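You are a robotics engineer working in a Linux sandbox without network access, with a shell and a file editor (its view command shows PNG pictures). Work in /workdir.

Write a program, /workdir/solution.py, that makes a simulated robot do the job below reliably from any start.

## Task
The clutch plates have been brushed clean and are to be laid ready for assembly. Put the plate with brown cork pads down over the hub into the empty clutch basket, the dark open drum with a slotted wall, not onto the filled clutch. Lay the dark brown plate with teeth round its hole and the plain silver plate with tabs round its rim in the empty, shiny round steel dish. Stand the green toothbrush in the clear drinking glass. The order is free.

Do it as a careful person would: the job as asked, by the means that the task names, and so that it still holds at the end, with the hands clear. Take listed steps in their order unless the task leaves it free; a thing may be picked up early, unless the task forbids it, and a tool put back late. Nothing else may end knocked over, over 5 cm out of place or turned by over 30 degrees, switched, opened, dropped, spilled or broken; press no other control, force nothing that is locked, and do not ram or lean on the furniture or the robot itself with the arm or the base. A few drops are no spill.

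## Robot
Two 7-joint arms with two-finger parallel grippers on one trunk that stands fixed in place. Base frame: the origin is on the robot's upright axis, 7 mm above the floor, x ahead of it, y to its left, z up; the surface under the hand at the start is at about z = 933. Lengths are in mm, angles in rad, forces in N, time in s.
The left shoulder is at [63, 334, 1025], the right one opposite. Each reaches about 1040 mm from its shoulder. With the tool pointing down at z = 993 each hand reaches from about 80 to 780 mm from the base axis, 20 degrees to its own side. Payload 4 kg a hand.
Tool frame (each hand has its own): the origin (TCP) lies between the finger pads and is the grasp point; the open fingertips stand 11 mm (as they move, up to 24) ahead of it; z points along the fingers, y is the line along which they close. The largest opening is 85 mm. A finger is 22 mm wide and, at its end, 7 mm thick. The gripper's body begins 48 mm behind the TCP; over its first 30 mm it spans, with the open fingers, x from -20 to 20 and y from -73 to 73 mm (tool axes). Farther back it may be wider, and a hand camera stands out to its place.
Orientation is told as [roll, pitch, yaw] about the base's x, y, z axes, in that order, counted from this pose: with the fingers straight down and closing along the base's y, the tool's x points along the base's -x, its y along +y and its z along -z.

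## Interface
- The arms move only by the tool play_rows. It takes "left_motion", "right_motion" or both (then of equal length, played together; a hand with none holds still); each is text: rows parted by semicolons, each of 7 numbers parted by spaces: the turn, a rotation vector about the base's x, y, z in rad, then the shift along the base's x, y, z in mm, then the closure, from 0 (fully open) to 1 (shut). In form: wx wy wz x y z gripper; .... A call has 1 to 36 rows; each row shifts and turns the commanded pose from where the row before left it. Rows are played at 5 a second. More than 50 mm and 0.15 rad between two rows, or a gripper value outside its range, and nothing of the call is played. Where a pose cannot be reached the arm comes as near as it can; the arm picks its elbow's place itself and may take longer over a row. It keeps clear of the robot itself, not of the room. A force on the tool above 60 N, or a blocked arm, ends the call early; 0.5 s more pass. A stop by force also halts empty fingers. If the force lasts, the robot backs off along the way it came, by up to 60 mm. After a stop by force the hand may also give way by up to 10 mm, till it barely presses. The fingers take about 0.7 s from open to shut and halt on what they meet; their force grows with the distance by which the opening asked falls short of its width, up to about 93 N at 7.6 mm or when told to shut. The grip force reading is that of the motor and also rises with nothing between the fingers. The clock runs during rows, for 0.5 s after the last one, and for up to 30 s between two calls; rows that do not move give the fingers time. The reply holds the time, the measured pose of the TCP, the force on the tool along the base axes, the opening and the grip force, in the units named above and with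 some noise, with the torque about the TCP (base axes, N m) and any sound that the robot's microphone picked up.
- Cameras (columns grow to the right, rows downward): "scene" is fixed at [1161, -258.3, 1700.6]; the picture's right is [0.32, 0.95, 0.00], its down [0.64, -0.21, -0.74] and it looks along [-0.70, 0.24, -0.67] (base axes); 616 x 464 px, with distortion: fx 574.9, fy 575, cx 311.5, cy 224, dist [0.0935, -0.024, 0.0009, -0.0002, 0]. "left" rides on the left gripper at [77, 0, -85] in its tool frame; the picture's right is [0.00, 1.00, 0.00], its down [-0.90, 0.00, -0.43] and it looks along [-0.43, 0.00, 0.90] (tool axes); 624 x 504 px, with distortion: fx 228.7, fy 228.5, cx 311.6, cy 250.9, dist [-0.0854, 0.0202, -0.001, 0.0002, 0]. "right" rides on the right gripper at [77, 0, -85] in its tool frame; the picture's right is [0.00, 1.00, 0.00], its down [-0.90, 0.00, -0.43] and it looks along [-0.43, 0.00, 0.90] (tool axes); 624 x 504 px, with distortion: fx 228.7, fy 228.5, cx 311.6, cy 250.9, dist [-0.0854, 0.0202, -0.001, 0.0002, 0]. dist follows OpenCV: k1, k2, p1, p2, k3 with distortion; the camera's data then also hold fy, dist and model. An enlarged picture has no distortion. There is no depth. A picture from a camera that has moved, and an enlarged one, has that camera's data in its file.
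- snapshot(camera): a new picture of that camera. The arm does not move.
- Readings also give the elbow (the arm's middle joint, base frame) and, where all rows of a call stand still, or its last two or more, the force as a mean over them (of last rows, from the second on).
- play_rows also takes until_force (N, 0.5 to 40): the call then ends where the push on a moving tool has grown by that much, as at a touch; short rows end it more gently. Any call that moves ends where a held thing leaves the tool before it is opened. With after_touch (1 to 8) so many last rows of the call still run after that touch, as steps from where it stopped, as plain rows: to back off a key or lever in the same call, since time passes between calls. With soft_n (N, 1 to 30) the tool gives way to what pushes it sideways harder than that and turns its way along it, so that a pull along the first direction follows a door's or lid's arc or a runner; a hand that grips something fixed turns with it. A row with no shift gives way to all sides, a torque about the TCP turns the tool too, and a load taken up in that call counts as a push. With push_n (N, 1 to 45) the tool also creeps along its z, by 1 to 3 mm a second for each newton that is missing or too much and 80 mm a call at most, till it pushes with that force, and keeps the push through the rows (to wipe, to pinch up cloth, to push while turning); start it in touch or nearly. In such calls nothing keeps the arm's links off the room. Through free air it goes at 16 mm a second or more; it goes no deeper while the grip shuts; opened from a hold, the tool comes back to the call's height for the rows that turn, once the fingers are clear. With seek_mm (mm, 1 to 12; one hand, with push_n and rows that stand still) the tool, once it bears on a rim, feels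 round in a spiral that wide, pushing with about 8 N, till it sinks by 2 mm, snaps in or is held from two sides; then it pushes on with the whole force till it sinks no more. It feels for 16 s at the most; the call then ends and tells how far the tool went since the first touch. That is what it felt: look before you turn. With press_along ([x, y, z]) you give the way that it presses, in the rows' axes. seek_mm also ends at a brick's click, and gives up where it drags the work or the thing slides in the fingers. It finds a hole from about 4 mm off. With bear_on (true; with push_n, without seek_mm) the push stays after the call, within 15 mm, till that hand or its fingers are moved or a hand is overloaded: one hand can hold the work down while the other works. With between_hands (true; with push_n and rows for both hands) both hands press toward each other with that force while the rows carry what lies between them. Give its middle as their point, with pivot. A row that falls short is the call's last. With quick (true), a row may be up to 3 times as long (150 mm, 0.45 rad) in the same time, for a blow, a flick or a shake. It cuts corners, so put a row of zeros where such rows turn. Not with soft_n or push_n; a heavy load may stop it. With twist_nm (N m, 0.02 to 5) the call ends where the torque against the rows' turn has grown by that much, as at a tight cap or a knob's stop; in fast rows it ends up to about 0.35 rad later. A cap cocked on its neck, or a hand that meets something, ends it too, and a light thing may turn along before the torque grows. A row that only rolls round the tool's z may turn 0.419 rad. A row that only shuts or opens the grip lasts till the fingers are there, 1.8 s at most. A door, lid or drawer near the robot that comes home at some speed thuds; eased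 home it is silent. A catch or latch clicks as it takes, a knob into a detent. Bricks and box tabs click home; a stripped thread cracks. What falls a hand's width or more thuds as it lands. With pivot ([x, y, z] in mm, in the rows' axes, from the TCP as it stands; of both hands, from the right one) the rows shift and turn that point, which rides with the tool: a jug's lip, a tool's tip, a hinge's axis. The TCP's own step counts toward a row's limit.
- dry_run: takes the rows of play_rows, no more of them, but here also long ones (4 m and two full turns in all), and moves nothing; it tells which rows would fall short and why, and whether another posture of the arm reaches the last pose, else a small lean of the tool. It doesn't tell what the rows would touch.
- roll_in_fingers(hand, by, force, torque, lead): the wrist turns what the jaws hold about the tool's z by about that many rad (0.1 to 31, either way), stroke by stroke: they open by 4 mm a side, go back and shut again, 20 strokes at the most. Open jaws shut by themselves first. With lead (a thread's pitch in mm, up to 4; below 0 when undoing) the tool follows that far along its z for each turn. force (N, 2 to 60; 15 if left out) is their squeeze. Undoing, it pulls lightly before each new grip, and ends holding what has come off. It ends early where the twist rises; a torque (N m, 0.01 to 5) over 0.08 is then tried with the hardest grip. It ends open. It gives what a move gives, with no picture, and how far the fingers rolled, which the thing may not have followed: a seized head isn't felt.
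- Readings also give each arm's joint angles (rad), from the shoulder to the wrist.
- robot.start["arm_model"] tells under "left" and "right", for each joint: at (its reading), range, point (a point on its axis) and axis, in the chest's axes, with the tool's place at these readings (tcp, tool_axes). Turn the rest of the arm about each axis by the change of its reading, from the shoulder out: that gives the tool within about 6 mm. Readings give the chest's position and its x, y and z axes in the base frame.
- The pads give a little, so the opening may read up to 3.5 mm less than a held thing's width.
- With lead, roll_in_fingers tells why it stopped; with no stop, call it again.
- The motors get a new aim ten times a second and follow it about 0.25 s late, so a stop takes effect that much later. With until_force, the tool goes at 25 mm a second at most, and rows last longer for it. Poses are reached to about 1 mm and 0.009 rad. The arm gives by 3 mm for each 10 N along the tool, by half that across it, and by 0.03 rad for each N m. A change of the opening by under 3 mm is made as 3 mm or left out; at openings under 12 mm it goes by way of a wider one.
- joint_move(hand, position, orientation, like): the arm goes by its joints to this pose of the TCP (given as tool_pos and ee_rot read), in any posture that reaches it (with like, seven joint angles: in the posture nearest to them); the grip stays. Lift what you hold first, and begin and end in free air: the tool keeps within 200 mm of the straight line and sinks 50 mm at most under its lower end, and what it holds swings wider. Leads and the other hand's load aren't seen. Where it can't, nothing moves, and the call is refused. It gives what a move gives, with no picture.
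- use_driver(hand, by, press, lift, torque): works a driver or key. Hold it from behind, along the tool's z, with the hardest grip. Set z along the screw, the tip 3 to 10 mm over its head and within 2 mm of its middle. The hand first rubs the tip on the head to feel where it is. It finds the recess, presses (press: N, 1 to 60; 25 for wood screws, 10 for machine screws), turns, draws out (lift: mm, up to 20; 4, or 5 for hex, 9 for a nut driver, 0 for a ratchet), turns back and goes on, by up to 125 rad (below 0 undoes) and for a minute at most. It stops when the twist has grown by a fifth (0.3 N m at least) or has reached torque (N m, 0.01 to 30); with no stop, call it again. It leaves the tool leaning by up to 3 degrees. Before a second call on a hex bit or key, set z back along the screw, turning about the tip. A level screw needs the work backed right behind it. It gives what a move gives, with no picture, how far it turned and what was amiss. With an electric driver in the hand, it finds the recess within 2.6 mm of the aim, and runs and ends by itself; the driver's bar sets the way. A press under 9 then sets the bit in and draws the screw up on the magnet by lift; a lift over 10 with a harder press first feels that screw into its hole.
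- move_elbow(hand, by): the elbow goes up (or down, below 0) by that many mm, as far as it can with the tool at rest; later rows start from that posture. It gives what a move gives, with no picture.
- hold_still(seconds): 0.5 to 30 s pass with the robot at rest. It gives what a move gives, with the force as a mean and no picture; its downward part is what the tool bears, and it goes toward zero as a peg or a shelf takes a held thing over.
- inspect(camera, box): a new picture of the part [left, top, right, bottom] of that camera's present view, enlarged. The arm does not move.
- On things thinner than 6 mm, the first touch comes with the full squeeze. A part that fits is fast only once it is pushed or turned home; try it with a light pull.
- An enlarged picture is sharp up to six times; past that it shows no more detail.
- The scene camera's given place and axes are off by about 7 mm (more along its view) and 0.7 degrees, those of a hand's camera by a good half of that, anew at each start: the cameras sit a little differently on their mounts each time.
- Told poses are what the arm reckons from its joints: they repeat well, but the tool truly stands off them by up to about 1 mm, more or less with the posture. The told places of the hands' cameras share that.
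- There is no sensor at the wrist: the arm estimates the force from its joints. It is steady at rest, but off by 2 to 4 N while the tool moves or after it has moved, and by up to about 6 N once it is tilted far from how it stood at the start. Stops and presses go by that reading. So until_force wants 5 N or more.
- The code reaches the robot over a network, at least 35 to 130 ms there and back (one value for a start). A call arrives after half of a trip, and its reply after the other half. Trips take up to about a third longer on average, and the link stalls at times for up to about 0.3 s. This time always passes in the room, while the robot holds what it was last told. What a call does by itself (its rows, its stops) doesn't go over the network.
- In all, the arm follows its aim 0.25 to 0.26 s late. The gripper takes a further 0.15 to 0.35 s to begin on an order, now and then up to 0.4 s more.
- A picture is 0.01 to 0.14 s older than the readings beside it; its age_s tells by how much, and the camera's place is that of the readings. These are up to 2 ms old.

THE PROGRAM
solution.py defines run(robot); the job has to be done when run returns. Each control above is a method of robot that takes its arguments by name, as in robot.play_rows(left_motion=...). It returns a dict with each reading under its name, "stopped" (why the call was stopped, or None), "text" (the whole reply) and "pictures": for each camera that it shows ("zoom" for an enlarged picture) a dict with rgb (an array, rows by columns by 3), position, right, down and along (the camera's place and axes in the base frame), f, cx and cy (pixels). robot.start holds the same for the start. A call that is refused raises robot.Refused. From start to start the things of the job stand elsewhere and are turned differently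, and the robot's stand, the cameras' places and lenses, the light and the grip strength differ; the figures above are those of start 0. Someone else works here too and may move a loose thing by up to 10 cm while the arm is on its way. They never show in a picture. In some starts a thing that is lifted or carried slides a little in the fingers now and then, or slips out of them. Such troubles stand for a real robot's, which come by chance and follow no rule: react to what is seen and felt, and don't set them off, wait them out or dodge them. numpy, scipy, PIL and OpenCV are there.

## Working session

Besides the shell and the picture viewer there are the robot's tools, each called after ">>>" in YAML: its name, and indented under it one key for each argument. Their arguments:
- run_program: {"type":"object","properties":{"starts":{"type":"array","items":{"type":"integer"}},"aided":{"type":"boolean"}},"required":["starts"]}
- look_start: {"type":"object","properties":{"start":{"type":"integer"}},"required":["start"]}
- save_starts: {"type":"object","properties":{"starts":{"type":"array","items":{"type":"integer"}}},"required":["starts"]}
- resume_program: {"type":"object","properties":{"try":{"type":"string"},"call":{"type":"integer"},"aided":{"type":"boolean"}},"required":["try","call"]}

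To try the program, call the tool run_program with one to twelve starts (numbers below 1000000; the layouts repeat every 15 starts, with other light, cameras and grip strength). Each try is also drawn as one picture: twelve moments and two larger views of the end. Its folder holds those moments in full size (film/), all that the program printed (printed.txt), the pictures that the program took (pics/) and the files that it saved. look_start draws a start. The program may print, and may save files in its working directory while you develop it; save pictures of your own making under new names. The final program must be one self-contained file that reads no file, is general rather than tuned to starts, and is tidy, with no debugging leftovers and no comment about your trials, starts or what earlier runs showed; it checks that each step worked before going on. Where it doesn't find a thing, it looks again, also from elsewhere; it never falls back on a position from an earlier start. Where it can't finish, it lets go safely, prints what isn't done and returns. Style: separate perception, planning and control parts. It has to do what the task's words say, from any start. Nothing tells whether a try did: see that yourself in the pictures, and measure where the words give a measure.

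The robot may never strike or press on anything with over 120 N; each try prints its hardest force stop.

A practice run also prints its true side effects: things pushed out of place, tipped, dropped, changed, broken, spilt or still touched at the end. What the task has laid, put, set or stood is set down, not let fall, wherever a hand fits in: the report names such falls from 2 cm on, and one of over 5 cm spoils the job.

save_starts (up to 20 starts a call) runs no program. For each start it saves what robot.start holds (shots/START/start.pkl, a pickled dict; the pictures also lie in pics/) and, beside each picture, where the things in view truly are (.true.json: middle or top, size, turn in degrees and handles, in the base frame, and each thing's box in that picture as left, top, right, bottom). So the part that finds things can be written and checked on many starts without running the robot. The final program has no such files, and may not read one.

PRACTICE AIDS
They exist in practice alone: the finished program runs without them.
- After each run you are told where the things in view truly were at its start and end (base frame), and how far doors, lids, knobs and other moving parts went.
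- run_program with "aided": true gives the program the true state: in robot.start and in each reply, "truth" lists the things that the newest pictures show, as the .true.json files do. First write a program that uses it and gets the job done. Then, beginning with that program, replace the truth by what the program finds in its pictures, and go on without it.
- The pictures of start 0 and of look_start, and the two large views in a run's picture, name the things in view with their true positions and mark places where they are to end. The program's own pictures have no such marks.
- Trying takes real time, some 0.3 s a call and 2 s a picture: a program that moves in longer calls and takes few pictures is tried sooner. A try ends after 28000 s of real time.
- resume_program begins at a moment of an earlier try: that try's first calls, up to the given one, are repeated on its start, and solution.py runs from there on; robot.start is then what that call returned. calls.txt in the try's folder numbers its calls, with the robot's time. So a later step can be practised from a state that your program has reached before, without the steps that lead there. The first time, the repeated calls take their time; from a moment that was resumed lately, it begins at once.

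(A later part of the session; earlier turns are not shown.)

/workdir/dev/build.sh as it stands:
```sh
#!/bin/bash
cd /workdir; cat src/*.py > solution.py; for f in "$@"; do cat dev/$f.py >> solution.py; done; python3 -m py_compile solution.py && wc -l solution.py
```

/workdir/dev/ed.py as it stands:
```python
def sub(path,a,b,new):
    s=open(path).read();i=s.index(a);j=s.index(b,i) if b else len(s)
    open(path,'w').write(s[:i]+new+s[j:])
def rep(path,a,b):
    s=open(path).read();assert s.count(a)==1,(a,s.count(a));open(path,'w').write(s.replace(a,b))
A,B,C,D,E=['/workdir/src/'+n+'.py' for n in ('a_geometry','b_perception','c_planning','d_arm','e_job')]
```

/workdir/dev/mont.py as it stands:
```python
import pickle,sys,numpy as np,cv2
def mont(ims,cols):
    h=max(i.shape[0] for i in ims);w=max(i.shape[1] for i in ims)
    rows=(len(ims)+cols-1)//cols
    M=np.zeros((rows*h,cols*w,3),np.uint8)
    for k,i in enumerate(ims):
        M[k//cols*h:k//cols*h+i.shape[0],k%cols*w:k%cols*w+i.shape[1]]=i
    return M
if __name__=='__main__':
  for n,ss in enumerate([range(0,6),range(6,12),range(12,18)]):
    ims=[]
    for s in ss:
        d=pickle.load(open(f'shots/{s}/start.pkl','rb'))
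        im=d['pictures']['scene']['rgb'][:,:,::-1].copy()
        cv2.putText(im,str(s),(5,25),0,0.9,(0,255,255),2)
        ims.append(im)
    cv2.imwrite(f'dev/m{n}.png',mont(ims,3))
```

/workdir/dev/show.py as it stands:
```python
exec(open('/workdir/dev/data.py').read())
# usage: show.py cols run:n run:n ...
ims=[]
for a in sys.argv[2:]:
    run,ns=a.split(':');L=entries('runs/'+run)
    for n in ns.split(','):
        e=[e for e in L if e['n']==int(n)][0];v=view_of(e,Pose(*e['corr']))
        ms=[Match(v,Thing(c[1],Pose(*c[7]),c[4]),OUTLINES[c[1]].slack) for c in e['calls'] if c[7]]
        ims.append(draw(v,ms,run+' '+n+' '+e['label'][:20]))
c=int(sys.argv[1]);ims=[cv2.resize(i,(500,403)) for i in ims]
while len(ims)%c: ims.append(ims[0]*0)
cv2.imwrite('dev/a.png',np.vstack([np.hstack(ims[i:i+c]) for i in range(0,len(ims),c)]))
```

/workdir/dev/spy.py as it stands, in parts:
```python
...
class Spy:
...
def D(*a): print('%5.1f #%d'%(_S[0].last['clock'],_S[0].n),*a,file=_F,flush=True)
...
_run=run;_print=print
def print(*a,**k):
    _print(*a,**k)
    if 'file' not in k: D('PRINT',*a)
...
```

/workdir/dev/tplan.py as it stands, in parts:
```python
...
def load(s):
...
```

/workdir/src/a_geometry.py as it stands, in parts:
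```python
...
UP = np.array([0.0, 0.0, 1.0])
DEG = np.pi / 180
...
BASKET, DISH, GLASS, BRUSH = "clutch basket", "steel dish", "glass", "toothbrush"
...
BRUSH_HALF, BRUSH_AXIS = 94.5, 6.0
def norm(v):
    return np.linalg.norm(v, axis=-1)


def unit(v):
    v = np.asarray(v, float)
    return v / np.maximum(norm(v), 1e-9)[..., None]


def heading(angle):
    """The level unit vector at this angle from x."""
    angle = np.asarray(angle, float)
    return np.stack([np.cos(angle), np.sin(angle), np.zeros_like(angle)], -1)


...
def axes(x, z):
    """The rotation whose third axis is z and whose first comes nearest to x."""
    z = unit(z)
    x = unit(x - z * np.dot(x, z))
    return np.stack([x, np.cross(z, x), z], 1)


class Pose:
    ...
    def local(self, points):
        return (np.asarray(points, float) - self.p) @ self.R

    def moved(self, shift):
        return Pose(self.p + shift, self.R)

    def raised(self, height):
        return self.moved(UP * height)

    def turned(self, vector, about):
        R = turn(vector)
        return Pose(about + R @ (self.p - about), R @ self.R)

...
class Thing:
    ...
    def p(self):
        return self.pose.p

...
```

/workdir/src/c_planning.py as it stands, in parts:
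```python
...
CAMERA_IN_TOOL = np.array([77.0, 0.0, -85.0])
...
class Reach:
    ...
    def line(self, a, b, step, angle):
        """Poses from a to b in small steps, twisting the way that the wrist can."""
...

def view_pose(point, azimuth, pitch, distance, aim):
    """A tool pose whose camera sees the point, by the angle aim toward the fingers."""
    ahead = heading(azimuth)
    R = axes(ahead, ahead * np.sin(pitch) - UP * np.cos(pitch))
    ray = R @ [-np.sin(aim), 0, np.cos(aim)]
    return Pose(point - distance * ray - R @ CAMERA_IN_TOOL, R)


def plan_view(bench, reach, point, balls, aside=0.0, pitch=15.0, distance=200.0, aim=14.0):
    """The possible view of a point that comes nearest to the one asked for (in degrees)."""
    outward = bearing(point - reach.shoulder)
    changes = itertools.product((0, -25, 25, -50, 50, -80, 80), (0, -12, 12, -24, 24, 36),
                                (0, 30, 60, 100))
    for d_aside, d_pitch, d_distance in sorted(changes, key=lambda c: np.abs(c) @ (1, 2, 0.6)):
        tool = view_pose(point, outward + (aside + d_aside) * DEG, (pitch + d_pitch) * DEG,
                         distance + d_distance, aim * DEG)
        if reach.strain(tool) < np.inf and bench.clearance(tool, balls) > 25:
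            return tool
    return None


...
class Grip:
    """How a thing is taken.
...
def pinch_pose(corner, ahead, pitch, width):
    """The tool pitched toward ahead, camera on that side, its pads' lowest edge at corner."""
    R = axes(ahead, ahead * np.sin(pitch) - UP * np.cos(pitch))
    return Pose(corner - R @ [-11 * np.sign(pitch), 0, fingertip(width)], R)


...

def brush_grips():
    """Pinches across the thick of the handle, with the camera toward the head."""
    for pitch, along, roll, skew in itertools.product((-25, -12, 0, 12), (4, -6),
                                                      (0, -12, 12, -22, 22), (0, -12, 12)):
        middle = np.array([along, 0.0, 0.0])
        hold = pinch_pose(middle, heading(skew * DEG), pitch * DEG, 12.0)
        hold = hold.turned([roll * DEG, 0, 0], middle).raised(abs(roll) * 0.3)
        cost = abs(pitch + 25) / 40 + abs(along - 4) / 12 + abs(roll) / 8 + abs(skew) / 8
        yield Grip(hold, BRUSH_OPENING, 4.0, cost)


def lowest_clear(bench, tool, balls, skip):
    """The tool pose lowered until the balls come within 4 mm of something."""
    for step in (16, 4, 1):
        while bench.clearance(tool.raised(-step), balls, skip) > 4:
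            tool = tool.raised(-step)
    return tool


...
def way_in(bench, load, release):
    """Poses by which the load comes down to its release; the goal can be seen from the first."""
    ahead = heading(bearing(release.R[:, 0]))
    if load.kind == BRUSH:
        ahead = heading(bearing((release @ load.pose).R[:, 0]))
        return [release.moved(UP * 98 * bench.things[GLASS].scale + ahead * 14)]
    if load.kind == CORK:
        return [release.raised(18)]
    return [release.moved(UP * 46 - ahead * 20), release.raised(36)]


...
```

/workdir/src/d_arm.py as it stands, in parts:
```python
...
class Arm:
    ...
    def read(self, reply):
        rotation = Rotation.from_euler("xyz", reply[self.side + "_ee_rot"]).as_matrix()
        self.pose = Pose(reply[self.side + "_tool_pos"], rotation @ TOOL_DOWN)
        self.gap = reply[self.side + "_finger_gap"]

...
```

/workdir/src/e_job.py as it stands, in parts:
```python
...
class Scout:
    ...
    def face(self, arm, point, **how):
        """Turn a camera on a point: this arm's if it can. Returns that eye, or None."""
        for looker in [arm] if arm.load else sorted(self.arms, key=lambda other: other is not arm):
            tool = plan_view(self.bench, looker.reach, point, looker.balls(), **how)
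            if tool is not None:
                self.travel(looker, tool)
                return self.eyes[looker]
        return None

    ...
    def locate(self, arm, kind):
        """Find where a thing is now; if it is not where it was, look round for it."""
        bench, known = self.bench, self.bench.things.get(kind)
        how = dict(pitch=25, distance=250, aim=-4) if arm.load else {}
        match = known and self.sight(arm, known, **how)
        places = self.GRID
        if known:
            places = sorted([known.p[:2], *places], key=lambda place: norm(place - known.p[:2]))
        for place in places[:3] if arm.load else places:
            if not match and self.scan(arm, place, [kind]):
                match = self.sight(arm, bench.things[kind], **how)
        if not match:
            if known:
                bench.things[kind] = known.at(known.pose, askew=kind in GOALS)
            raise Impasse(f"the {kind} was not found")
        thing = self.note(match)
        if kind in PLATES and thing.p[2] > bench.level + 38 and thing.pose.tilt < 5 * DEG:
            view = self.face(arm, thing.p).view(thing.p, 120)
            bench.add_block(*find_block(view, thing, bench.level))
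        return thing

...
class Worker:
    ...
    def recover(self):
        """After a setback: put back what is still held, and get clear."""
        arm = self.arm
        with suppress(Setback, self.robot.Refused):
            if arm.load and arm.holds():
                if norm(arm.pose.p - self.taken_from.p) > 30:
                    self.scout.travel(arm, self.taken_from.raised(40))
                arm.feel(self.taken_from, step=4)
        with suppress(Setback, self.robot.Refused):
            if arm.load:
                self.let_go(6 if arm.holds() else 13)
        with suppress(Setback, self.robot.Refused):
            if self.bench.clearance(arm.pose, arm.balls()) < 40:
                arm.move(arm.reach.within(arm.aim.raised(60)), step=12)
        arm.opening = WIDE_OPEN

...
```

>>> run_program:
  starts: [2,4,5,7,12]
  aided: true

```text
start 2: the program ran to its end; ended at 309 s after 217 calls; force stops 0; side effects: none; picture: runs/012_start2/film.png
truly, at the start (base frame, mm): cork-lined clutch plate middle [821.0, 205.0, 944.0], turned -98.0 degrees; clutch basket top [707.0, 42.0, 945.0], turned -92.0 degrees; toothed clutch plate middle [631.0, -157.0, 988.0], turned -92.0 degrees; steel parts dish middle [865.0, -3.0, 963.0], turned -92.0 degrees; tabbed clutch plate middle [651.0, 214.0, 993.0], turned -92.0 degrees; green toothbrush middle [582.0, 163.0, 950.0], turned -91.0 degrees; tumbler middle [477.0, -359.0, 988.0], turned 82.0 degrees; wood offcut middle [631.0, -157.0, 965.0], turned -2.0 degrees
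truly, at the end (base frame, mm): cork-lined clutch plate middle [706.0, 42.0, 947.0], turned -32.0 degrees; clutch basket top [707.0, 41.0, 945.0], turned -92.0 degrees; toothed clutch plate middle [867.0, -5.0, 959.0], turned -110.0 degrees; steel parts dish middle [865.0, -3.0, 963.0], turned -92.0 degrees; tabbed clutch plate middle [869.0, 0.0, 957.0], turned -31.0 degrees; green toothbrush middle [587.0, 163.0, 950.0], turned -91.0 degrees; tumbler middle [477.0, -359.0, 988.0], turned 82.0 degrees
truly, parts that move: idle screw of the near carburettor turns from 0 (shut) to 720 (open) degrees: 0 at the start, 0 to 0 on the way, 0 at the end
cork plate: the cork plate has moved
toothbrush: the toothbrush is not in the fingers
toothbrush: there is no room to grip the toothbrush
toothbrush: there is no room to grip the toothbrush
toothbrush: there is no room to grip the toothbrush
toothbrush: there is no room to grip the toothbrush
Not done: the toothbrush is not in the glass (there is no room to grip the toothbrush).

start 4: the program crashed; ended at 523 s after 342 calls; force stops 0; side effects: toothbrush is still touched; picture: runs/012_start4/film.png
truly, at the start (base frame, mm): cork-lined clutch plate middle [691.0, 406.0, 937.0], turned -99.0 degrees; clutch basket top [574.0, 170.0, 938.0], turned -87.0 degrees; toothed clutch plate middle [515.0, -33.0, 981.0], turned -87.0 degrees; steel parts dish middle [736.0, 139.0, 956.0], turned -87.0 degrees; tabbed clutch plate middle [505.0, 338.0, 986.0], turned -87.0 degrees; green toothbrush middle [342.0, 70.0, 943.0], turned 105.0 degrees; tumbler middle [516.0, -210.0, 981.0], turned -164.0 degrees; wood offcut middle [515.0, -33.0, 958.0], turned 3.0 degrees; empty clutch basket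 middle [574.0, 170.0, 961.0], turned -87.0 degrees; hardwood board middle [772.0, -67.0, 941.0], turned -87.0 degrees; red rag middle [793.0, -36.0, 952.0], its own corners [[656.0, -7.0, 948.0], [737.0, -133.0, 948.0], [914.0, -108.0, 945.0], [803.0, 63.0, 943.0]], 54% lying open
truly, at the end (base frame, mm): cork-lined clutch plate middle [572.0, 171.0, 940.0], turned -147.0 degrees; clutch basket top [572.0, 170.0, 938.0], turned -87.0 degrees; toothed clutch plate middle [737.0, 138.0, 952.0], turned -100.0 degrees; steel parts dish middle [736.0, 139.0, 956.0], turned -87.0 degrees; tabbed clutch plate middle [738.0, 135.0, 950.0], turned 171.0 degrees; green toothbrush middle [332.0, -214.0, 1165.0], turned -63.0 degrees; tumbler middle [516.0, -210.0, 981.0], turned -164.0 degrees; wood offcut middle [515.0, -33.0, 958.0], turned 3.0 degrees
truly, parts that move: idle screw of the near carburettor turns from 0 (shut) to 720 (open) degrees: 0 at the start, 0 to 0 on the way, 0 at the end
tabbed plate: stopped in row 7 (left hand): the held thing left the tool
toothbrush: the glass was not found
toothbrush: the glass was not found
toothbrush: the toothbrush could not be brought into the glass
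Traceback (most recent call last):
  File "solution.py", line 1675, in run
    _S.append(Spy(robot));_run(_S[0]);D('cpu',_time.process_time())
                          ~~~~^^^^^^^
  File "solution.py", line 1602, in run
    undone = {kind: trouble for kind in undone if (trouble := worker.work_at(kind, attempts))}
                                                              ~~~~~~~~~~~~~~^^^^^^^^^^^^^^^^
  File "solution.py", line 1585, in work_at
    if self.attempt(kind):
       ~~~~~~~~~~~~^^^^^^
  File "solution.py", line 1402, in attempt
    self.place()
    ~~~~~~~~~~^^
  File "solution.py", line 1536, in place
    self.scout.locate(arm, GOALS[kind])
    ~~~~~~~~~~~~~~~~~^^^^^^^^^^^^^^^^^^
  File "solution.py", line 1330, in locate
    if not match and self.scan(arm, place, [kind]):
                     ~~~~~~~~~^^^^^^^^^^^^^^^^^^^^
  File "solution.py", line 1288, in scan
    wide = eye.past_load(eye.view(point, 220))
                         ~~~~~~~~^^^^^^^^^^^^
  File "solution.py", line 1645, in g
    r=f(*a,**k);after(r,*a,**k);return r
  File "solution.py", line 1208, in view
    picture = self.robot.inspect(camera=self.arm.side, box=box)["pictures"]["zoom"]
              ~~~~~~~~~~~~~~~~~~^^^^^^^^^^^^^^^^^^^^^^^^^^^^^^^
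  File "solution.py", line 1626, in f
    if s.last['clock']>_LIMIT: raise SystemError('time limit')
                               ^^^^^^^^^^^^^^^^^^^^^^^^^^^^^^^
SystemError: time limit

start 5: the program crashed; ended at 520 s after 344 calls; force stops 0; side effects: toothbrush is still touched; picture: runs/012_start5/film.png
truly, at the start (base frame, mm): cork-lined clutch plate middle [735.0, 219.0, 949.0], turned 22.0 degrees; clutch basket top [518.0, 54.0, 950.0], turned -96.0 degrees; toothed clutch plate middle [426.0, -137.0, 993.0], turned -96.0 degrees; steel parts dish middle [673.0, -4.0, 969.0], turned -96.0 degrees; tabbed clutch plate middle [478.0, 231.0, 998.0], turned -96.0 degrees; green toothbrush middle [324.0, 85.0, 955.0], turned -77.0 degrees; tumbler middle [332.0, -348.0, 994.0], turned 134.0 degrees; wood offcut middle [426.0, -137.0, 970.0], turned -6.0 degrees; wood offcut middle [508.0, 236.0, 973.0], turned -96.0 degrees; empty clutch basket middle [518.0, 54.0, 973.0], turned -96.0 degrees; hardwood board middle [674.0, -214.0, 954.0], turned -96.0 degrees; red rag middle [700.0, -187.0, 965.0], its own corners [[569.0, -135.0, 961.0], [628.0, -272.0, 961.0], [807.0, -278.0, 959.0], [726.0, -91.0, 955.0]], 54% lying open
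truly, at the end (base frame, mm): cork-lined clutch plate middle [519.0, 53.0, 952.0], turned -36.0 degrees; clutch basket top [518.0, 54.0, 950.0], turned -96.0 degrees; toothed clutch plate middle [673.0, -8.0, 964.0], turned -120.0 degrees; steel parts dish middle [673.0, -4.0, 969.0], turned -96.0 degrees; tabbed clutch plate middle [677.0, -4.0, 962.0], turned -39.0 degrees; green toothbrush middle [279.0, -216.0, 1131.0], turned -68.0 degrees; tumbler middle [332.0, -348.0, 994.0], turned 134.0 degrees; wood offcut middle [426.0, -137.0, 970.0], turned -7.0 degrees; oiling brush middle [463.0, -609.0, 955.0], turned 84.0 degrees; empty clutch basket middle [518.0, 54.0, 973.0], turned -96.0 degrees; steel wash tray middle [569.0, -611.0, 985.0], turned -96.0 degrees; hardwood board middle [674.0, -214.0, 954.0], turned -96.0 degrees
cork plate: stopped in row 7 (left hand): the held thing left the tool
cork plate: stopped in row 4 (left hand): the held thing left the tool
toothbrush: the toothbrush could not be brought into the glass
toothbrush: the toothbrush could not be brought into the glass
toothbrush: the toothbrush could not be brought into the glass
toothbrush: the toothbrush could not be brought into the glass
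Traceback (most recent call last):
  File "solution.py", line 1675, in run
    _S.append(Spy(robot));_run(_S[0]);D('cpu',_time.process_time())
                          ~~~~^^^^^^^
  File "solution.py", line 1602, in run
    undone = {kind: trouble for kind in undone if (trouble := worker.work_at(kind, attempts))}
                                                              ~~~~~~~~~~~~~~^^^^^^^^^^^^^^^^
  File "solution.py", line 1585, in work_at
    if self.attempt(kind):
       ~~~~~~~~~~~~^^^^^^
  File "solution.py", line 1402, in attempt
    self.place()
    ~~~~~~~~~~^^
  File "solution.py", line 1536, in place
    self.scout.locate(arm, GOALS[kind])
    ~~~~~~~~~~~~~~~~~^^^^^^^^^^^^^^^^^^
  File "solution.py", line 1325, in locate
    match = known and self.sight(arm, known, **how)
                      ~~~~~~~~~~^^^^^^^^^^^^^^^^^^^
  File "solution.py", line 1318, in sight
    view = eye.close_up(thing, 28)
  File "solution.py", line 1222, in close_up
    return self.past_load(self.view(middle_of(thing), OUTLINES[thing.kind].radius + margin))
                          ~~~~~~~~~^^^^^^^^^^^^^^^^^^^^^^^^^^^^^^^^^^^^^^^^^^^^^^^^^^^^^^^^
  File "solution.py", line 1645, in g
    r=f(*a,**k);after(r,*a,**k);return r
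  File "solution.py", line 1208, in view
    picture = self.robot.inspect(camera=self.arm.side, box=box)["pictures"]["zoom"]
              ~~~~~~~~~~~~~~~~~~^^^^^^^^^^^^^^^^^^^^^^^^^^^^^^^
  File "solution.py", line 1626, in f
    if s.last['clock']>_LIMIT: raise SystemError('time limit')
                               ^^^^^^^^^^^^^^^^^^^^^^^^^^^^^^^
SystemError: time limit

start 7: the program ran to its end; ended at 474 s after 311 calls; force stops 0; side effects: none; picture: runs/012_start7/film.png
truly, at the start (base frame, mm): cork-lined clutch plate middle [818.0, 183.0, 938.0], turned 161.0 degrees; clutch basket top [585.0, 76.0, 940.0], turned -93.0 degrees; toothed clutch plate middle [505.0, -121.0, 983.0], turned -93.0 degrees; steel parts dish middle [743.0, 28.0, 958.0], turned -93.0 degrees; tabbed clutch plate middle [534.0, 250.0, 988.0], turned -93.0 degrees; green toothbrush middle [418.0, 118.0, 944.0], turned 89.0 degrees; tumbler middle [362.0, -338.0, 983.0], turned 90.0 degrees; wood offcut middle [505.0, -121.0, 959.0], turned -3.0 degrees; wood offcut middle [565.0, 257.0, 962.0], turned -93.0 degrees; empty clutch basket middle [585.0, 76.0, 961.0], turned -93.0 degrees
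truly, at the end (base frame, mm): cork-lined clutch plate middle [586.0, 76.0, 941.0], turned 88.0 degrees; clutch basket top [585.0, 76.0, 940.0], turned -93.0 degrees; toothed clutch plate middle [745.0, 24.0, 953.0], turned -101.0 degrees; steel parts dish middle [743.0, 28.0, 958.0], turned -93.0 degrees; tabbed clutch plate middle [743.0, 24.0, 952.0], turned 160.0 degrees; green toothbrush middle [420.0, 114.0, 944.0], turned 88.0 degrees; tumbler middle [362.0, -338.0, 983.0], turned 90.0 degrees; oiling brush middle [571.0, -589.0, 944.0], turned 87.0 degrees
tabbed plate: the tabbed plate has moved
toothbrush: the glass was not found
toothbrush: the glass was not found
toothbrush: the glass was not found
toothbrush: the glass was not found
Not done: the toothbrush is not in the glass (the glass was not found).

start 12: the program crashed; ended at 520 s after 363 calls; force stops 0; side effects: toothbrush is still touched; picture: runs/012_start12/film.png
truly, at the start (base frame, mm): cork-lined clutch plate middle [750.0, 336.0, 940.0], turned 64.0 degrees; clutch basket top [556.0, 157.0, 941.0], turned -88.0 degrees; toothed clutch plate middle [493.0, -45.0, 984.0], turned -88.0 degrees; steel parts dish middle [717.0, 123.0, 959.0], turned -88.0 degrees; tabbed clutch plate middle [490.0, 326.0, 989.0], turned -88.0 degrees; green toothbrush middle [370.0, -85.0, 945.0], turned -88.0 degrees; tumbler middle [438.0, -258.0, 984.0], turned -166.0 degrees; wood offcut middle [493.0, -45.0, 960.0], turned 2.0 degrees; empty clutch basket middle [556.0, 157.0, 964.0], turned -88.0 degrees
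truly, at the end (base frame, mm): cork-lined clutch plate middle [555.0, 157.0, 943.0], turned 32.0 degrees; clutch basket top [556.0, 157.0, 941.0], turned -88.0 degrees; toothed clutch plate middle [718.0, 118.0, 954.0], turned -110.0 degrees; steel parts dish middle [717.0, 123.0, 959.0], turned -88.0 degrees; tabbed clutch plate middle [720.0, 125.0, 953.0], turned -29.0 degrees; green toothbrush middle [370.0, -83.0, 945.0], turned -83.0 degrees; tumbler middle [438.0, -258.0, 984.0], turned -166.0 degrees; wood offcut middle [493.0, -47.0, 960.0], turned 3.0 degrees; empty clutch basket middle [556.0, 157.0, 964.0], turned -88.0 degrees; hardwood board middle [750.0, -84.0, 944.0], turned -88.0 degrees; red rag middle [771.0, -54.0, 956.0], its own corners [[634.0, -21.0, 952.0], [713.0, -149.0, 952.0], [891.0, -128.0, 949.0], [782.0, 46.0, 951.0]], 54% lying open; white carrier bag middle [739.0, -248.0, 950.0]; wood offcut middle [519.0, 336.0, 963.0], turned -88.0 degrees
toothbrush: the toothbrush could not be brought into the glass
toothbrush: the toothbrush could not be brought into the glass
toothbrush: the toothbrush could not be brought into the glass
toothbrush: the toothbrush could not be brought into the glass
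toothbrush: the toothbrush could not be brought into the glass
toothbrush: the toothbrush could not be brought into the glass
Traceback (most recent call last):
  File "solution.py", line 1585, in work_at
    if self.attempt(kind):
       ~~~~~~~~~~~~^^^^^^
  File "solution.py", line 1402, in attempt
    self.place()
    ~~~~~~~~~~^^
  File "solution.py", line 1538, in place
    raise Setback(f"the {kind} could not be brought into the {GOALS[kind]}")
<run_path>.Setback: the toothbrush could not be brought into the glass

During handling of the above exception, another exception occurred:

Traceback (most recent call last):
  File "solution.py", line 1675, in run
    _S.append(Spy(robot));_run(_S[0]);D('cpu',_time.process_time())
                          ~~~~^^^^^^^
  File "solution.py", line 1602, in run
    undone = {kind: trouble for kind in undone if (trouble := worker.work_at(kind, attempts))}
                                                              ~~~~~~~~~~~~~~^^^^^^^^^^^^^^^^
  File "solution.py", line 1590, in work_at
    self.recover()
    ~~~~~~~~~~~~^^
  File "solution.py", line 1574, in recover
    self.let_go(6 if arm.holds() else 13)
    ~~~~~~~~~~~^^^^^^^^^^^^^^^^^^^^^^^^^^
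  File "solution.py", line 1645, in g
    r=f(*a,**k);after(r,*a,**k);return r
  File "solution.py", line 1550, in let_go
    arm.set_fingers(arm.gap + wider)
    ~~~~~~~~~~~~~~~^^^^^^^^^^^^^^^^^
  File "solution.py", line 1188, in set_fingers
    self.play([pose or self.aim] * 3)
    ~~~~~~~~~^^^^^^^^^^^^^^^^^^^^^^^^
  File "solution.py", line 1132, in play
    reply = self.robot.play_rows(**{self.side + "_motion": ";".join(rows)}, **options)
  File "solution.py", line 1626, in f
    if s.last['clock']>_LIMIT: raise SystemError('time limit')
                               ^^^^^^^^^^^^^^^^^^^^^^^^^^^^^^^
SystemError: time limit
```

```bash
cd /workdir && python3 - <<'E'
exec(open('dev/ed.py').read())
rep('dev/spy.py',"    _S.append(Spy(robot));_run(_S[0]);D('cpu',_time.process_time())","    _S.append(Spy(robot))\n    try: _run(_S[0])\n    except SystemError: print('TIME LIMIT')\n    D('cpu',_time.process_time())")
E
for s in 2 4 5 7 12; do echo "== $s"; grep -h "drawn\|picked\| ! \|let go" runs/012_start$s/debug.txt | cut -c1-100 | head -12 | awk '{$1="";print}' | grep -v "gap 13\|toothb"; grep -h "glass" runs/012_start$s/debug.txt | sed -n 2,6p | cut -c7-90; done
```

```text
== 2
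 #54 drawn depth 6.7 tabbed 631,215,991 t0 s1.016 E 0.2,0.4,-0.0 y-0 T0 margin [np.float64(15.
 #57 picked gap 21.4 force 39.8
 #63 let go tabbed 869,0,967 t0 s1.016 E 0.9,0.3,11.7 y1 T0
 #118 drawn depth 6.7 toothe 635,-124,987 t0 s0.999 E 0.5,0.4,0.2 y0 T0 margin [np.float64(13.
 #121 picked gap 26.4 force 39.7
 #127 let go toothe 867,-4,964 t0 s0.999 E 0.5,0.6,6.8 y1 T0
 #161 picked gap 21.1 force 47.9
 #179 let go cork p 706,40,989 t0 s1.007 E 0.1,-1.1,44.2 y0 T0
#186   recognis [sight] sup 0.99 vis 1.00 glass 478,-360,932 t0 s1.043 E 1.2,-1.4,-9
#202   recognis [sight] sup 1.00 vis 1.00 glass 477,-358,943 t0 s1.006 E 0.2,0.2,1.5
#206   recognis [sight] sup 1.00 vis 1.00 glass 477,-359,941 t0 s1.009 E 0.4,-0.2,-0
#210   recognis [sight] sup 1.00 vis 1.00 glass 477,-358,943 t0 s1.005 E 0.4,0.1,1.3
#214   recognis [sight] sup 1.00 vis 1.00 glass 477,-358,943 t0 s1.006 E 0.0,0.1,1.1
== 4
 #76 drawn depth 7.2 tabbed 485,337,985 t0 s1.022 E 0.3,0.2,0.4 y-0 T0 margin [np.float64(15.8
 #78 ! play_rows stopped in row 7 (left hand): the held thing left the tool; the comman []
 #79 let go tabbed 485,337,1001 t0 s1.022 E -0.7,-0.8,16.4 y-1 T0
 #94 drawn depth 6.3 tabbed 486,338,984 t0 s1.026 E 0.3,0.2,-0.3 y0 T0 margin [np.float64(16.8
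 #97 picked gap 21.7 force 45.9
 #103 let go tabbed 738,133,960 t0 s1.026 E 0.4,-1.2,11.5 y-1 T0
 #149 drawn depth 6.5 toothe 509,0,979 t0 s1.007 E -0.5,-1.1,-0.4 y0 T0 margin [np.float64(11.
 #152 picked gap 26.8 force 46.7
 #158 let go toothe 736,136,960 t0 s1.007 E -0.0,-1.8,9.2 y-0 T0
 #178 picked gap 20.3 force 62.9
 #193 let go cork p 573,170,979 t0 s0.962 E 1.1,-0.9,41.3 y1 T0
#200   recognis [sight] sup 0.99 vis 1.00 glass 516,-209,932 t0 s1.010 E 0.1,0.3,-2.
#214   follow_g [sees_goal] NONE glass 516,-209,936 t0 s0.999 E 0.0,0.4,1.0 y-0 T0
#216   recognis [sight] sup 0.97 vis 0.60 glass 514,-207,940 t0 s0.999 E -2.0,2.1,5.
#218   follow_g [sees_goal] NONE glass 515,-209,936 t0 s1.014 E -0.9,0.8,1.0 y-0 T0
#220   recognis [sight] NONE glass 515,-209,936 t0 s1.014 E -0.9,0.8,1.0 y-0 T0
== 5
 #57 drawn depth 6.7 tabbed 459,233,997 t0 s1.022 E -0.0,0.2,-0.6 y-0 T0 margin [np.float64(17
 #60 picked gap 22.0 force 29.5
 #66 let go tabbed 678,-3,972 t0 s1.022 E 1.7,0.5,10.2 y-1 T0
 #119 drawn depth 7.1 toothe 427,-101,991 t0 s1.010 E -0.9,0.0,-1.2 y0 T0 margin [np.float64(1
 #122 picked gap 26.8 force 23.9
 #128 let go toothe 672,-8,970 t0 s1.010 E -0.2,-0.4,7.7 y0 T0
 #148 picked gap 20.4 force 40.4
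 #149 ! play_rows stopped in row 7 (left hand): the held thing left the tool; the comman []
 #150 let go cork p 683,160,1025 t0 s0.970 E -32.5,-30.0,77.9 y-7 T0
 #171 picked gap 20.4 force 39.2
 #172 ! play_rows stopped in row 4 (left hand): the held thing left the tool; the comman []
 #173 let go cork p 709,187,1026 t0 s0.970 E -8.4,-5.2,78.6 y-1 T0
#207   recognis [sight] sup 1.00 vis 1.00 glass 332,-348,939 t0 s1.039 E 0.2,-0.5,-8
#221   follow_g [sees_goal] NONE glass 331,-347,948 t0 s1.007 E -0.4,0.7,0.5 y-0 T0
#223   recognis [sight] sup 0.99 vis 0.62 glass 330,-345,950 t0 s1.007 E -1.5,2.3,3.
#225   follow_g [sees_goal] NONE glass 330,-346,948 t0 s1.015 E -1.1,1.4,0.5 y-0 T0
#227   recognis [sight] sup 0.96 vis 0.62 glass 331,-346,948 t0 s1.015 E -0.9,1.1,0.
== 7
 #78 drawn depth 7.4 tabbed 516,268,986 t0 s1.020 E -0.6,0.1,-0.2 y-0 T0 margin [np.float64(15
 #81 picked gap 21.8 force 29.9
 #87 let go tabbed 744,22,961 t0 s1.020 E 1.8,-1.7,10.6 y1 T0
 #142 drawn depth 7.1 toothe 513,-89,981 t0 s1.009 E -1.4,0.6,-0.8 y0 T0 margin [np.float64(12
 #145 picked gap 26.6 force 24.7
 #151 let go toothe 744,22,961 t0 s1.009 E -0.5,-1.1,9.5 y1 T0
 #171 picked gap 20.0 force 30.3
 #189 let go cork p 585,75,980 t0 s0.950 E -0.7,-0.8,40.1 y-1 T0
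#196   recognis [sight] sup 0.99 vis 1.00 glass 362,-337,927 t0 s1.033 E 0.2,0.4,-9.
#210   follow_g [sees_goal] NONE glass 362,-337,937 t0 s1.001 E 0.2,0.6,0.2 y-0 T0
#212   recognis [sight] NONE glass 362,-337,937 t0 s1.001 E 0.2,0.6,0.2 y-0 T0
#218 PRINT toothbrush: the glass was not found
#224   recognis [sight] sup 0.97 vis 1.00 glass 362,-337,937 t0 s1.001 E 0.3,0.5,0.2
== 12
 #68 drawn depth 9.2 tabbed 466,325,987 t0 s1.028 E 1.3,0.9,-0.3 y-1 T0 margin [np.float64(11.
 #71 picked gap 23.1 force 33.7
 #77 let go tabbed 722,126,964 t0 s1.028 E 2.5,1.5,13.0 y-1 T0
 #126 drawn depth 6.7 toothe 486,-13,982 t0 s1.013 E -0.4,0.5,-0.9 y-0 T0 margin [np.float64(1
 #129 picked gap 26.7 force 26.0
 #135 let go toothe 718,117,963 t0 s1.013 E 0.7,-0.3,9.1 y-0 T0
 #155 picked gap 20.8 force 34.7
 #172 let go cork p 557,158,984 t0 s0.991 E 2.2,1.5,43.4 y0 T0
#179   recognis [sight] sup 0.99 vis 1.00 glass 438,-256,934 t0 s1.015 E 0.5,1.1,-3.
#197   follow_g [sees_goal] NONE glass 438,-256,939 t0 s1.001 E 0.5,1.1,1.3 y-0 T0
#199   recognis [sight] sup 0.93 vis 0.63 glass 435,-254,943 t0 s1.001 E -2.6,3.5,5.
#201   follow_g [sees_goal] NONE glass 436,-255,939 t0 s1.013 E -1.7,2.2,1.3 y-0 T0
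#203   recognis [sight] sup 0.91 vis 0.64 glass 436,-255,939 t0 s1.013 E -1.6,2.1,1.
```

```bash
cd /workdir && grep -h "#7[6-9] \|#8[0-9] " runs/012_start4/debug.txt | cut -c1-110 | head -8; grep -h "#14[0-9] \|#15[0-9] " runs/012_start5/debug.txt | cut -c1-110;  grep -h "toothb" runs/012_start2/debug.txt | cut -c1-110 | head -8; python3 dev/show.py 3 012_start5:221,223 012_start7:210,212 011_start5:194,196
```

```text
117.2 #76  drawn depth 7.2 tabbed 485,337,985 t0 s1.022 E 0.3,0.2,0.4 y-0 T0 margin [np.float64(15.8)]
120.9 #78   ! play_rows stopped in row 7 (left hand): the held thing left the tool; the comman []
120.9 #78 PRINT tabbed plate: stopped in row 7 (left hand): the held thing left the tool
122.3 #79 let go tabbed 485,337,1001 t0 s1.022 E -0.7,-0.8,16.4 y-1 T0
127.8 #82   recognis [sight] sup 1.00 vis 1.00 steel  735,139,935 t0 s1.015 E -0.0,0.2,0.7 y0 T0
130.6 #84   recognis [sight] sup 1.00 vis 1.00 tabbed 486,338,984 t1 s1.022 E 0.0,0.2,-0.3 y0 T0
132.1 #86  block [521.1 356.9 936. ] 4 [62.2 77.2 48.6] [([534.0, 348.0, 960.0], -87.0)]
137.1 #88   recognis [look_again] sup 1.00 vis 0.78 tabbed 486,338,984 t0 s1.022 E 0.2,0.2,-0.1 y0 T0
189.9 #141   recognis [look_again] sup 0.99 vis 0.63 cork p 734,219,948 t0 s0.963 E -0.5,0.4,0.4 y-0 T0
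195.4 #145  touch left pitch 45 cork p 734,219,947 t0 s0.970 E -0.6,0.1,-0.7 y-0 T0
198.9 #148   follow [check_load] sup 1.00 vis 0.59 cork p 734,219,956 t0 s0.970 E -0.2,0.2,-0.6 y-0 T0
198.9 #148 picked gap 20.4 force 40.4
201.0 #149   ! play_rows stopped in row 7 (left hand): the held thing left the tool; the comman []
201.0 #149 PRINT cork plate: stopped in row 7 (left hand): the held thing left the tool
202.4 #150 let go cork p 683,160,1025 t0 s0.970 E -32.5,-30.0,77.9 y-7 T0
207.2 #153   recognis [sight] sup 0.99 vis 1.00 clutch 517,53,948 t0 s0.949 E -0.1,-0.3,0.4 y-0 T0
209.4 #155   recognis [sight] NONE cork p 683,160,1025 t0 s0.970 E -32.5,-30.0,77.9 y-7 T0
211.4 #158   recognis [scan] sup 1.00 vis 1.00 cork p 715,191,946 t0 s0.970 E -0.0,0.5,-1.9 y0 T0
 11.7 #4   recognis [scan] sup 0.91 vis 1.00 toothb 581,162,938 t0 s1.000 E -0.2,-0.5,-4.0 y0 T0
251.6 #188   recognis [sight] sup 0.95 vis 1.00 toothb 581,165,942 t0 s1.000 E -0.2,2.0,0.8 y0 T0
256.3 #190   recognis [look_again] sup 0.97 vis 0.81 toothb 581,168,942 t0 s1.000 E -0.2,5.1,0.8 y-2 T0
259.0 #192   recognis [look_again] sup 0.92 vis 0.81 toothb 581,162,942 t0 s1.000 E -0.2,-0.6,0.8 y-1 T0
265.2 #196  touch left pitch 25 toothb 581,162,942 t0 s1.005 E -0.0,-0.2,0.2 y-1 T0
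267.9 #198 PRINT toothbrush: the toothbrush is not in the fingers
269.5 #199 let go toothb 581,162,951 t0 s1.005 E -5.3,-0.4,9.7 y-1 T0
279.5 #204   recognis [sight] sup 0.96 vis 1.00 toothb 587,163,942 t0 s1.005 E 0.4,1.0,0.8 y1 T0
```

View /workdir/dev/a.png

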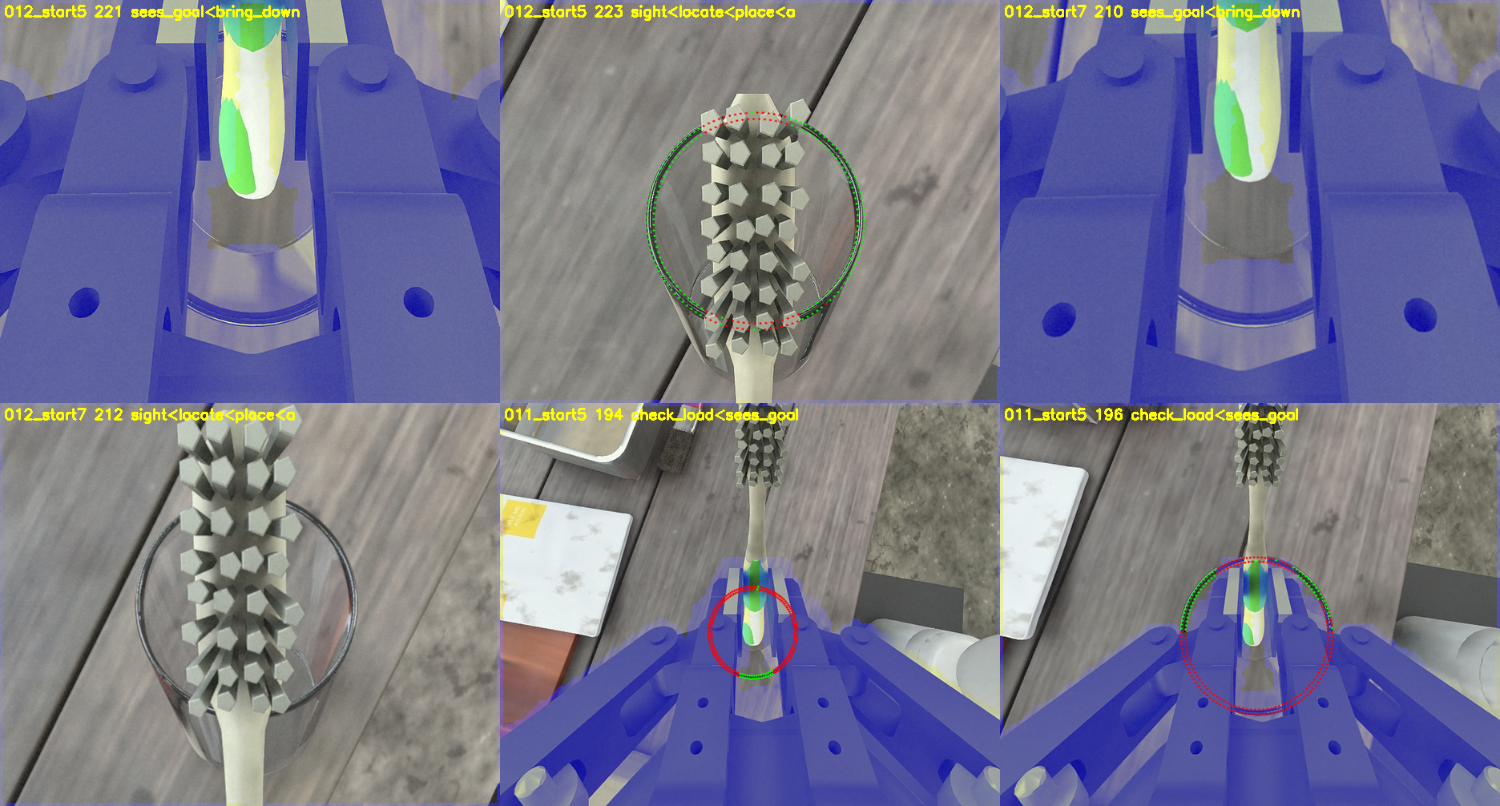

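```bash
cd /workdir && cat > dev/inhand.py <<'E'
exec(open('/workdir/dev/data.py').read())
for run in sys.argv[1:]:
    L=pickle.load(open(run+'/log.pkl','rb'));print(run);last=None;line=[]
    for e in L+[dict(load=None)]:
        if e['load']:
            k=e['load'][0];o=e['T'][k];q=Pose(e['p'],e['R']).local(o['centre'])
            if last is None or norm(q-last)>2.2: line.append('#%d %s t%d'%(e['n'],q.round(0),o['tilt']))
            last=q
        elif last is not None:
            if len(line)>1: print('  ',k[:6],*line[:5])
            last=None;line=[]
E
python3 dev/inhand.py runs/012_start*; python3 dev/show.py 2 012_start2:188,192; ls runs/012_start2/film | head -20
```

```text
runs/012_start12
runs/012_start2
runs/012_start4
   toothb #214 [ 7. -0. 20.] t60 #218 [ 5. -1. 22.] t59
runs/012_start5
   toothb #221 [ 6. -1. 20.] t60 #223 [ 3. -0. 23.] t37
   toothb #313 [ 6. -0. 18.] t60 #321 [ 5. -0. 20.] t60
runs/012_start7
   tabbed #81 [-4. 40. 18.] t0 #83 [-5. 40. 21.] t7
   toothb #266 [ 7.  0. 18.] t60 #268 [ 5. -0. 20.] t37
00_0s.png
01_20s.png
02_46s.png
03_65s.png
04_81s.png
05_105s.png
06_126s.png
07_157s.png
08_186s.png
09_221s.png
10_276s.png
11_309s.png
```

View /workdir/dev/a.png

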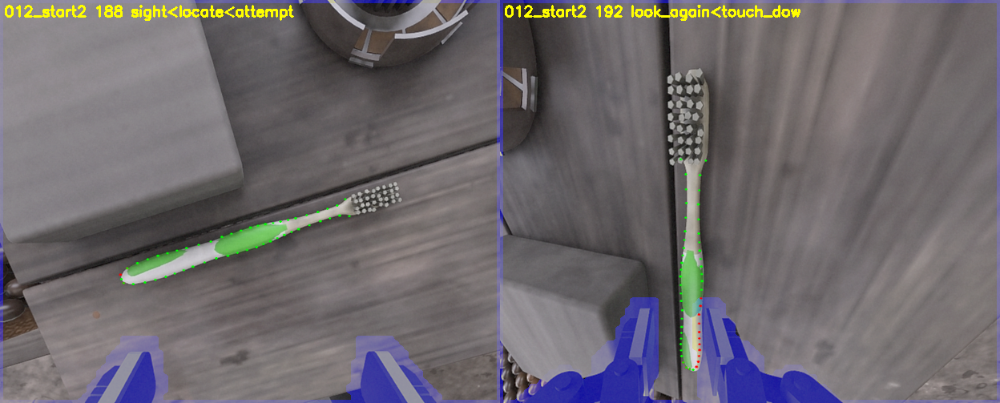

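```bash
cd /workdir && python3 - <<'E'
exec(open('dev/ed.py').read())
sub(C,"def view_pose","def plan_view",'''def view_pose(point, azimuth, pitch, distance, aim, beside):
    """A tool pose whose camera sees the point, by aim toward the fingers and by beside off them."""
    ahead = heading(azimuth)
    R = axes(ahead, ahead * np.sin(pitch) - UP * np.cos(pitch))
    ray = R @ unit([-np.sin(aim), np.tan(beside), np.cos(aim)])
    return Pose(point - distance * ray - R @ CAMERA_IN_TOOL, R)


''')
rep(C,"def plan_view(bench, reach, point, balls, aside=0.0, pitch=15.0, distance=200.0, aim=14.0):","def plan_view(bench, reach, point, balls, aside=0, pitch=15, distance=200, aim=14, beside=0):")
rep(C,"distance + d_distance, aim * DEG)","distance + d_distance, aim * DEG, beside * DEG)")
sub(C,"def brush_grips","def lowest_clear",'''def brush_grips():
    """Pinches across the thick of the handle or else the neck, with the camera toward the head."""
    places = ((4, 13), (-6, 13), (18, 10), (30, 7.5), (42, 6.5))
    for (along, width), play, pitch, roll, skew in itertools.product(
            places, (14, 8), (-25, -12, 0, 12), (0, -9, 9), (0, -10, 10)):
        middle = np.array([along, 0.0, 0.0])
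        hold = pinch_pose(middle, heading(skew * DEG), pitch * DEG, width)
        hold = hold.turned([roll * DEG, 0, 0], middle + UP * BRUSH_AXIS).raised(abs(roll) * 0.3)
        cost = (abs(along - 4) / 16 + (14 - play) / 5 + abs(pitch + 25) / 40
                + abs(roll) / 3 + abs(skew) / 6)
        yield Grip(hold, width + play + abs(skew) / 3, width - 6.5, cost)


''')
rep(C,'''        return [release.moved(UP * 98 * bench.things[GLASS].scale + ahead * 14)]''','''        above = release.moved(UP * 98 * bench.things[GLASS].scale + ahead * 14)
        aside = np.cross(UP, ahead)
        return [above.moved(-55 * ahead - np.copysign(75, aside @ above.p) * aside), above]''')
rep(E,'''        for looker in [arm] if arm.load''','''        if arm.load:
            how.update(beside=-np.copysign(30, arm.load.p[1]), aim=0)
        for looker in [arm] if arm.load''')
rep(E,"dict(pitch=25, distance=250, aim=-4) if arm.load","dict(pitch=20, distance=260) if arm.load")
E
python3 dev/tplan.py | cut -d'|' -f4 | tr '\n' ';'; dev/build.sh spy
```

```text
 l 1.5 12@118>50@-80 h96 t62; l 1.6 12@-115>68@-90 h107 t80; l 4.0 12@-91>72@-80 h94 t60; l 0.7 25@-101>37@-90 h96 t62; l 1.5 12@105>50@-80 h96 t62; l 0.9 12@-76>50@-100 h96 t62; l 0.9 25@-91>37@-80 h96 t62; l 1.1 12@89>50@-90 h96 t62; l 2.0 12@123>50@-69 h96 t62; l 1.4 180@-76>62@-90 h96 t62; l 1.3 180@63>62@-80 h96 t62; l 0.7 12@34>50@-100 h96 t62; l 3.7 180@-88>60@-90 h94 t60; l 1.4 180@-100>62@-80 h96 t62; l 1.5 12@100>50@-59 h96 t62;1684 solution.py
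```

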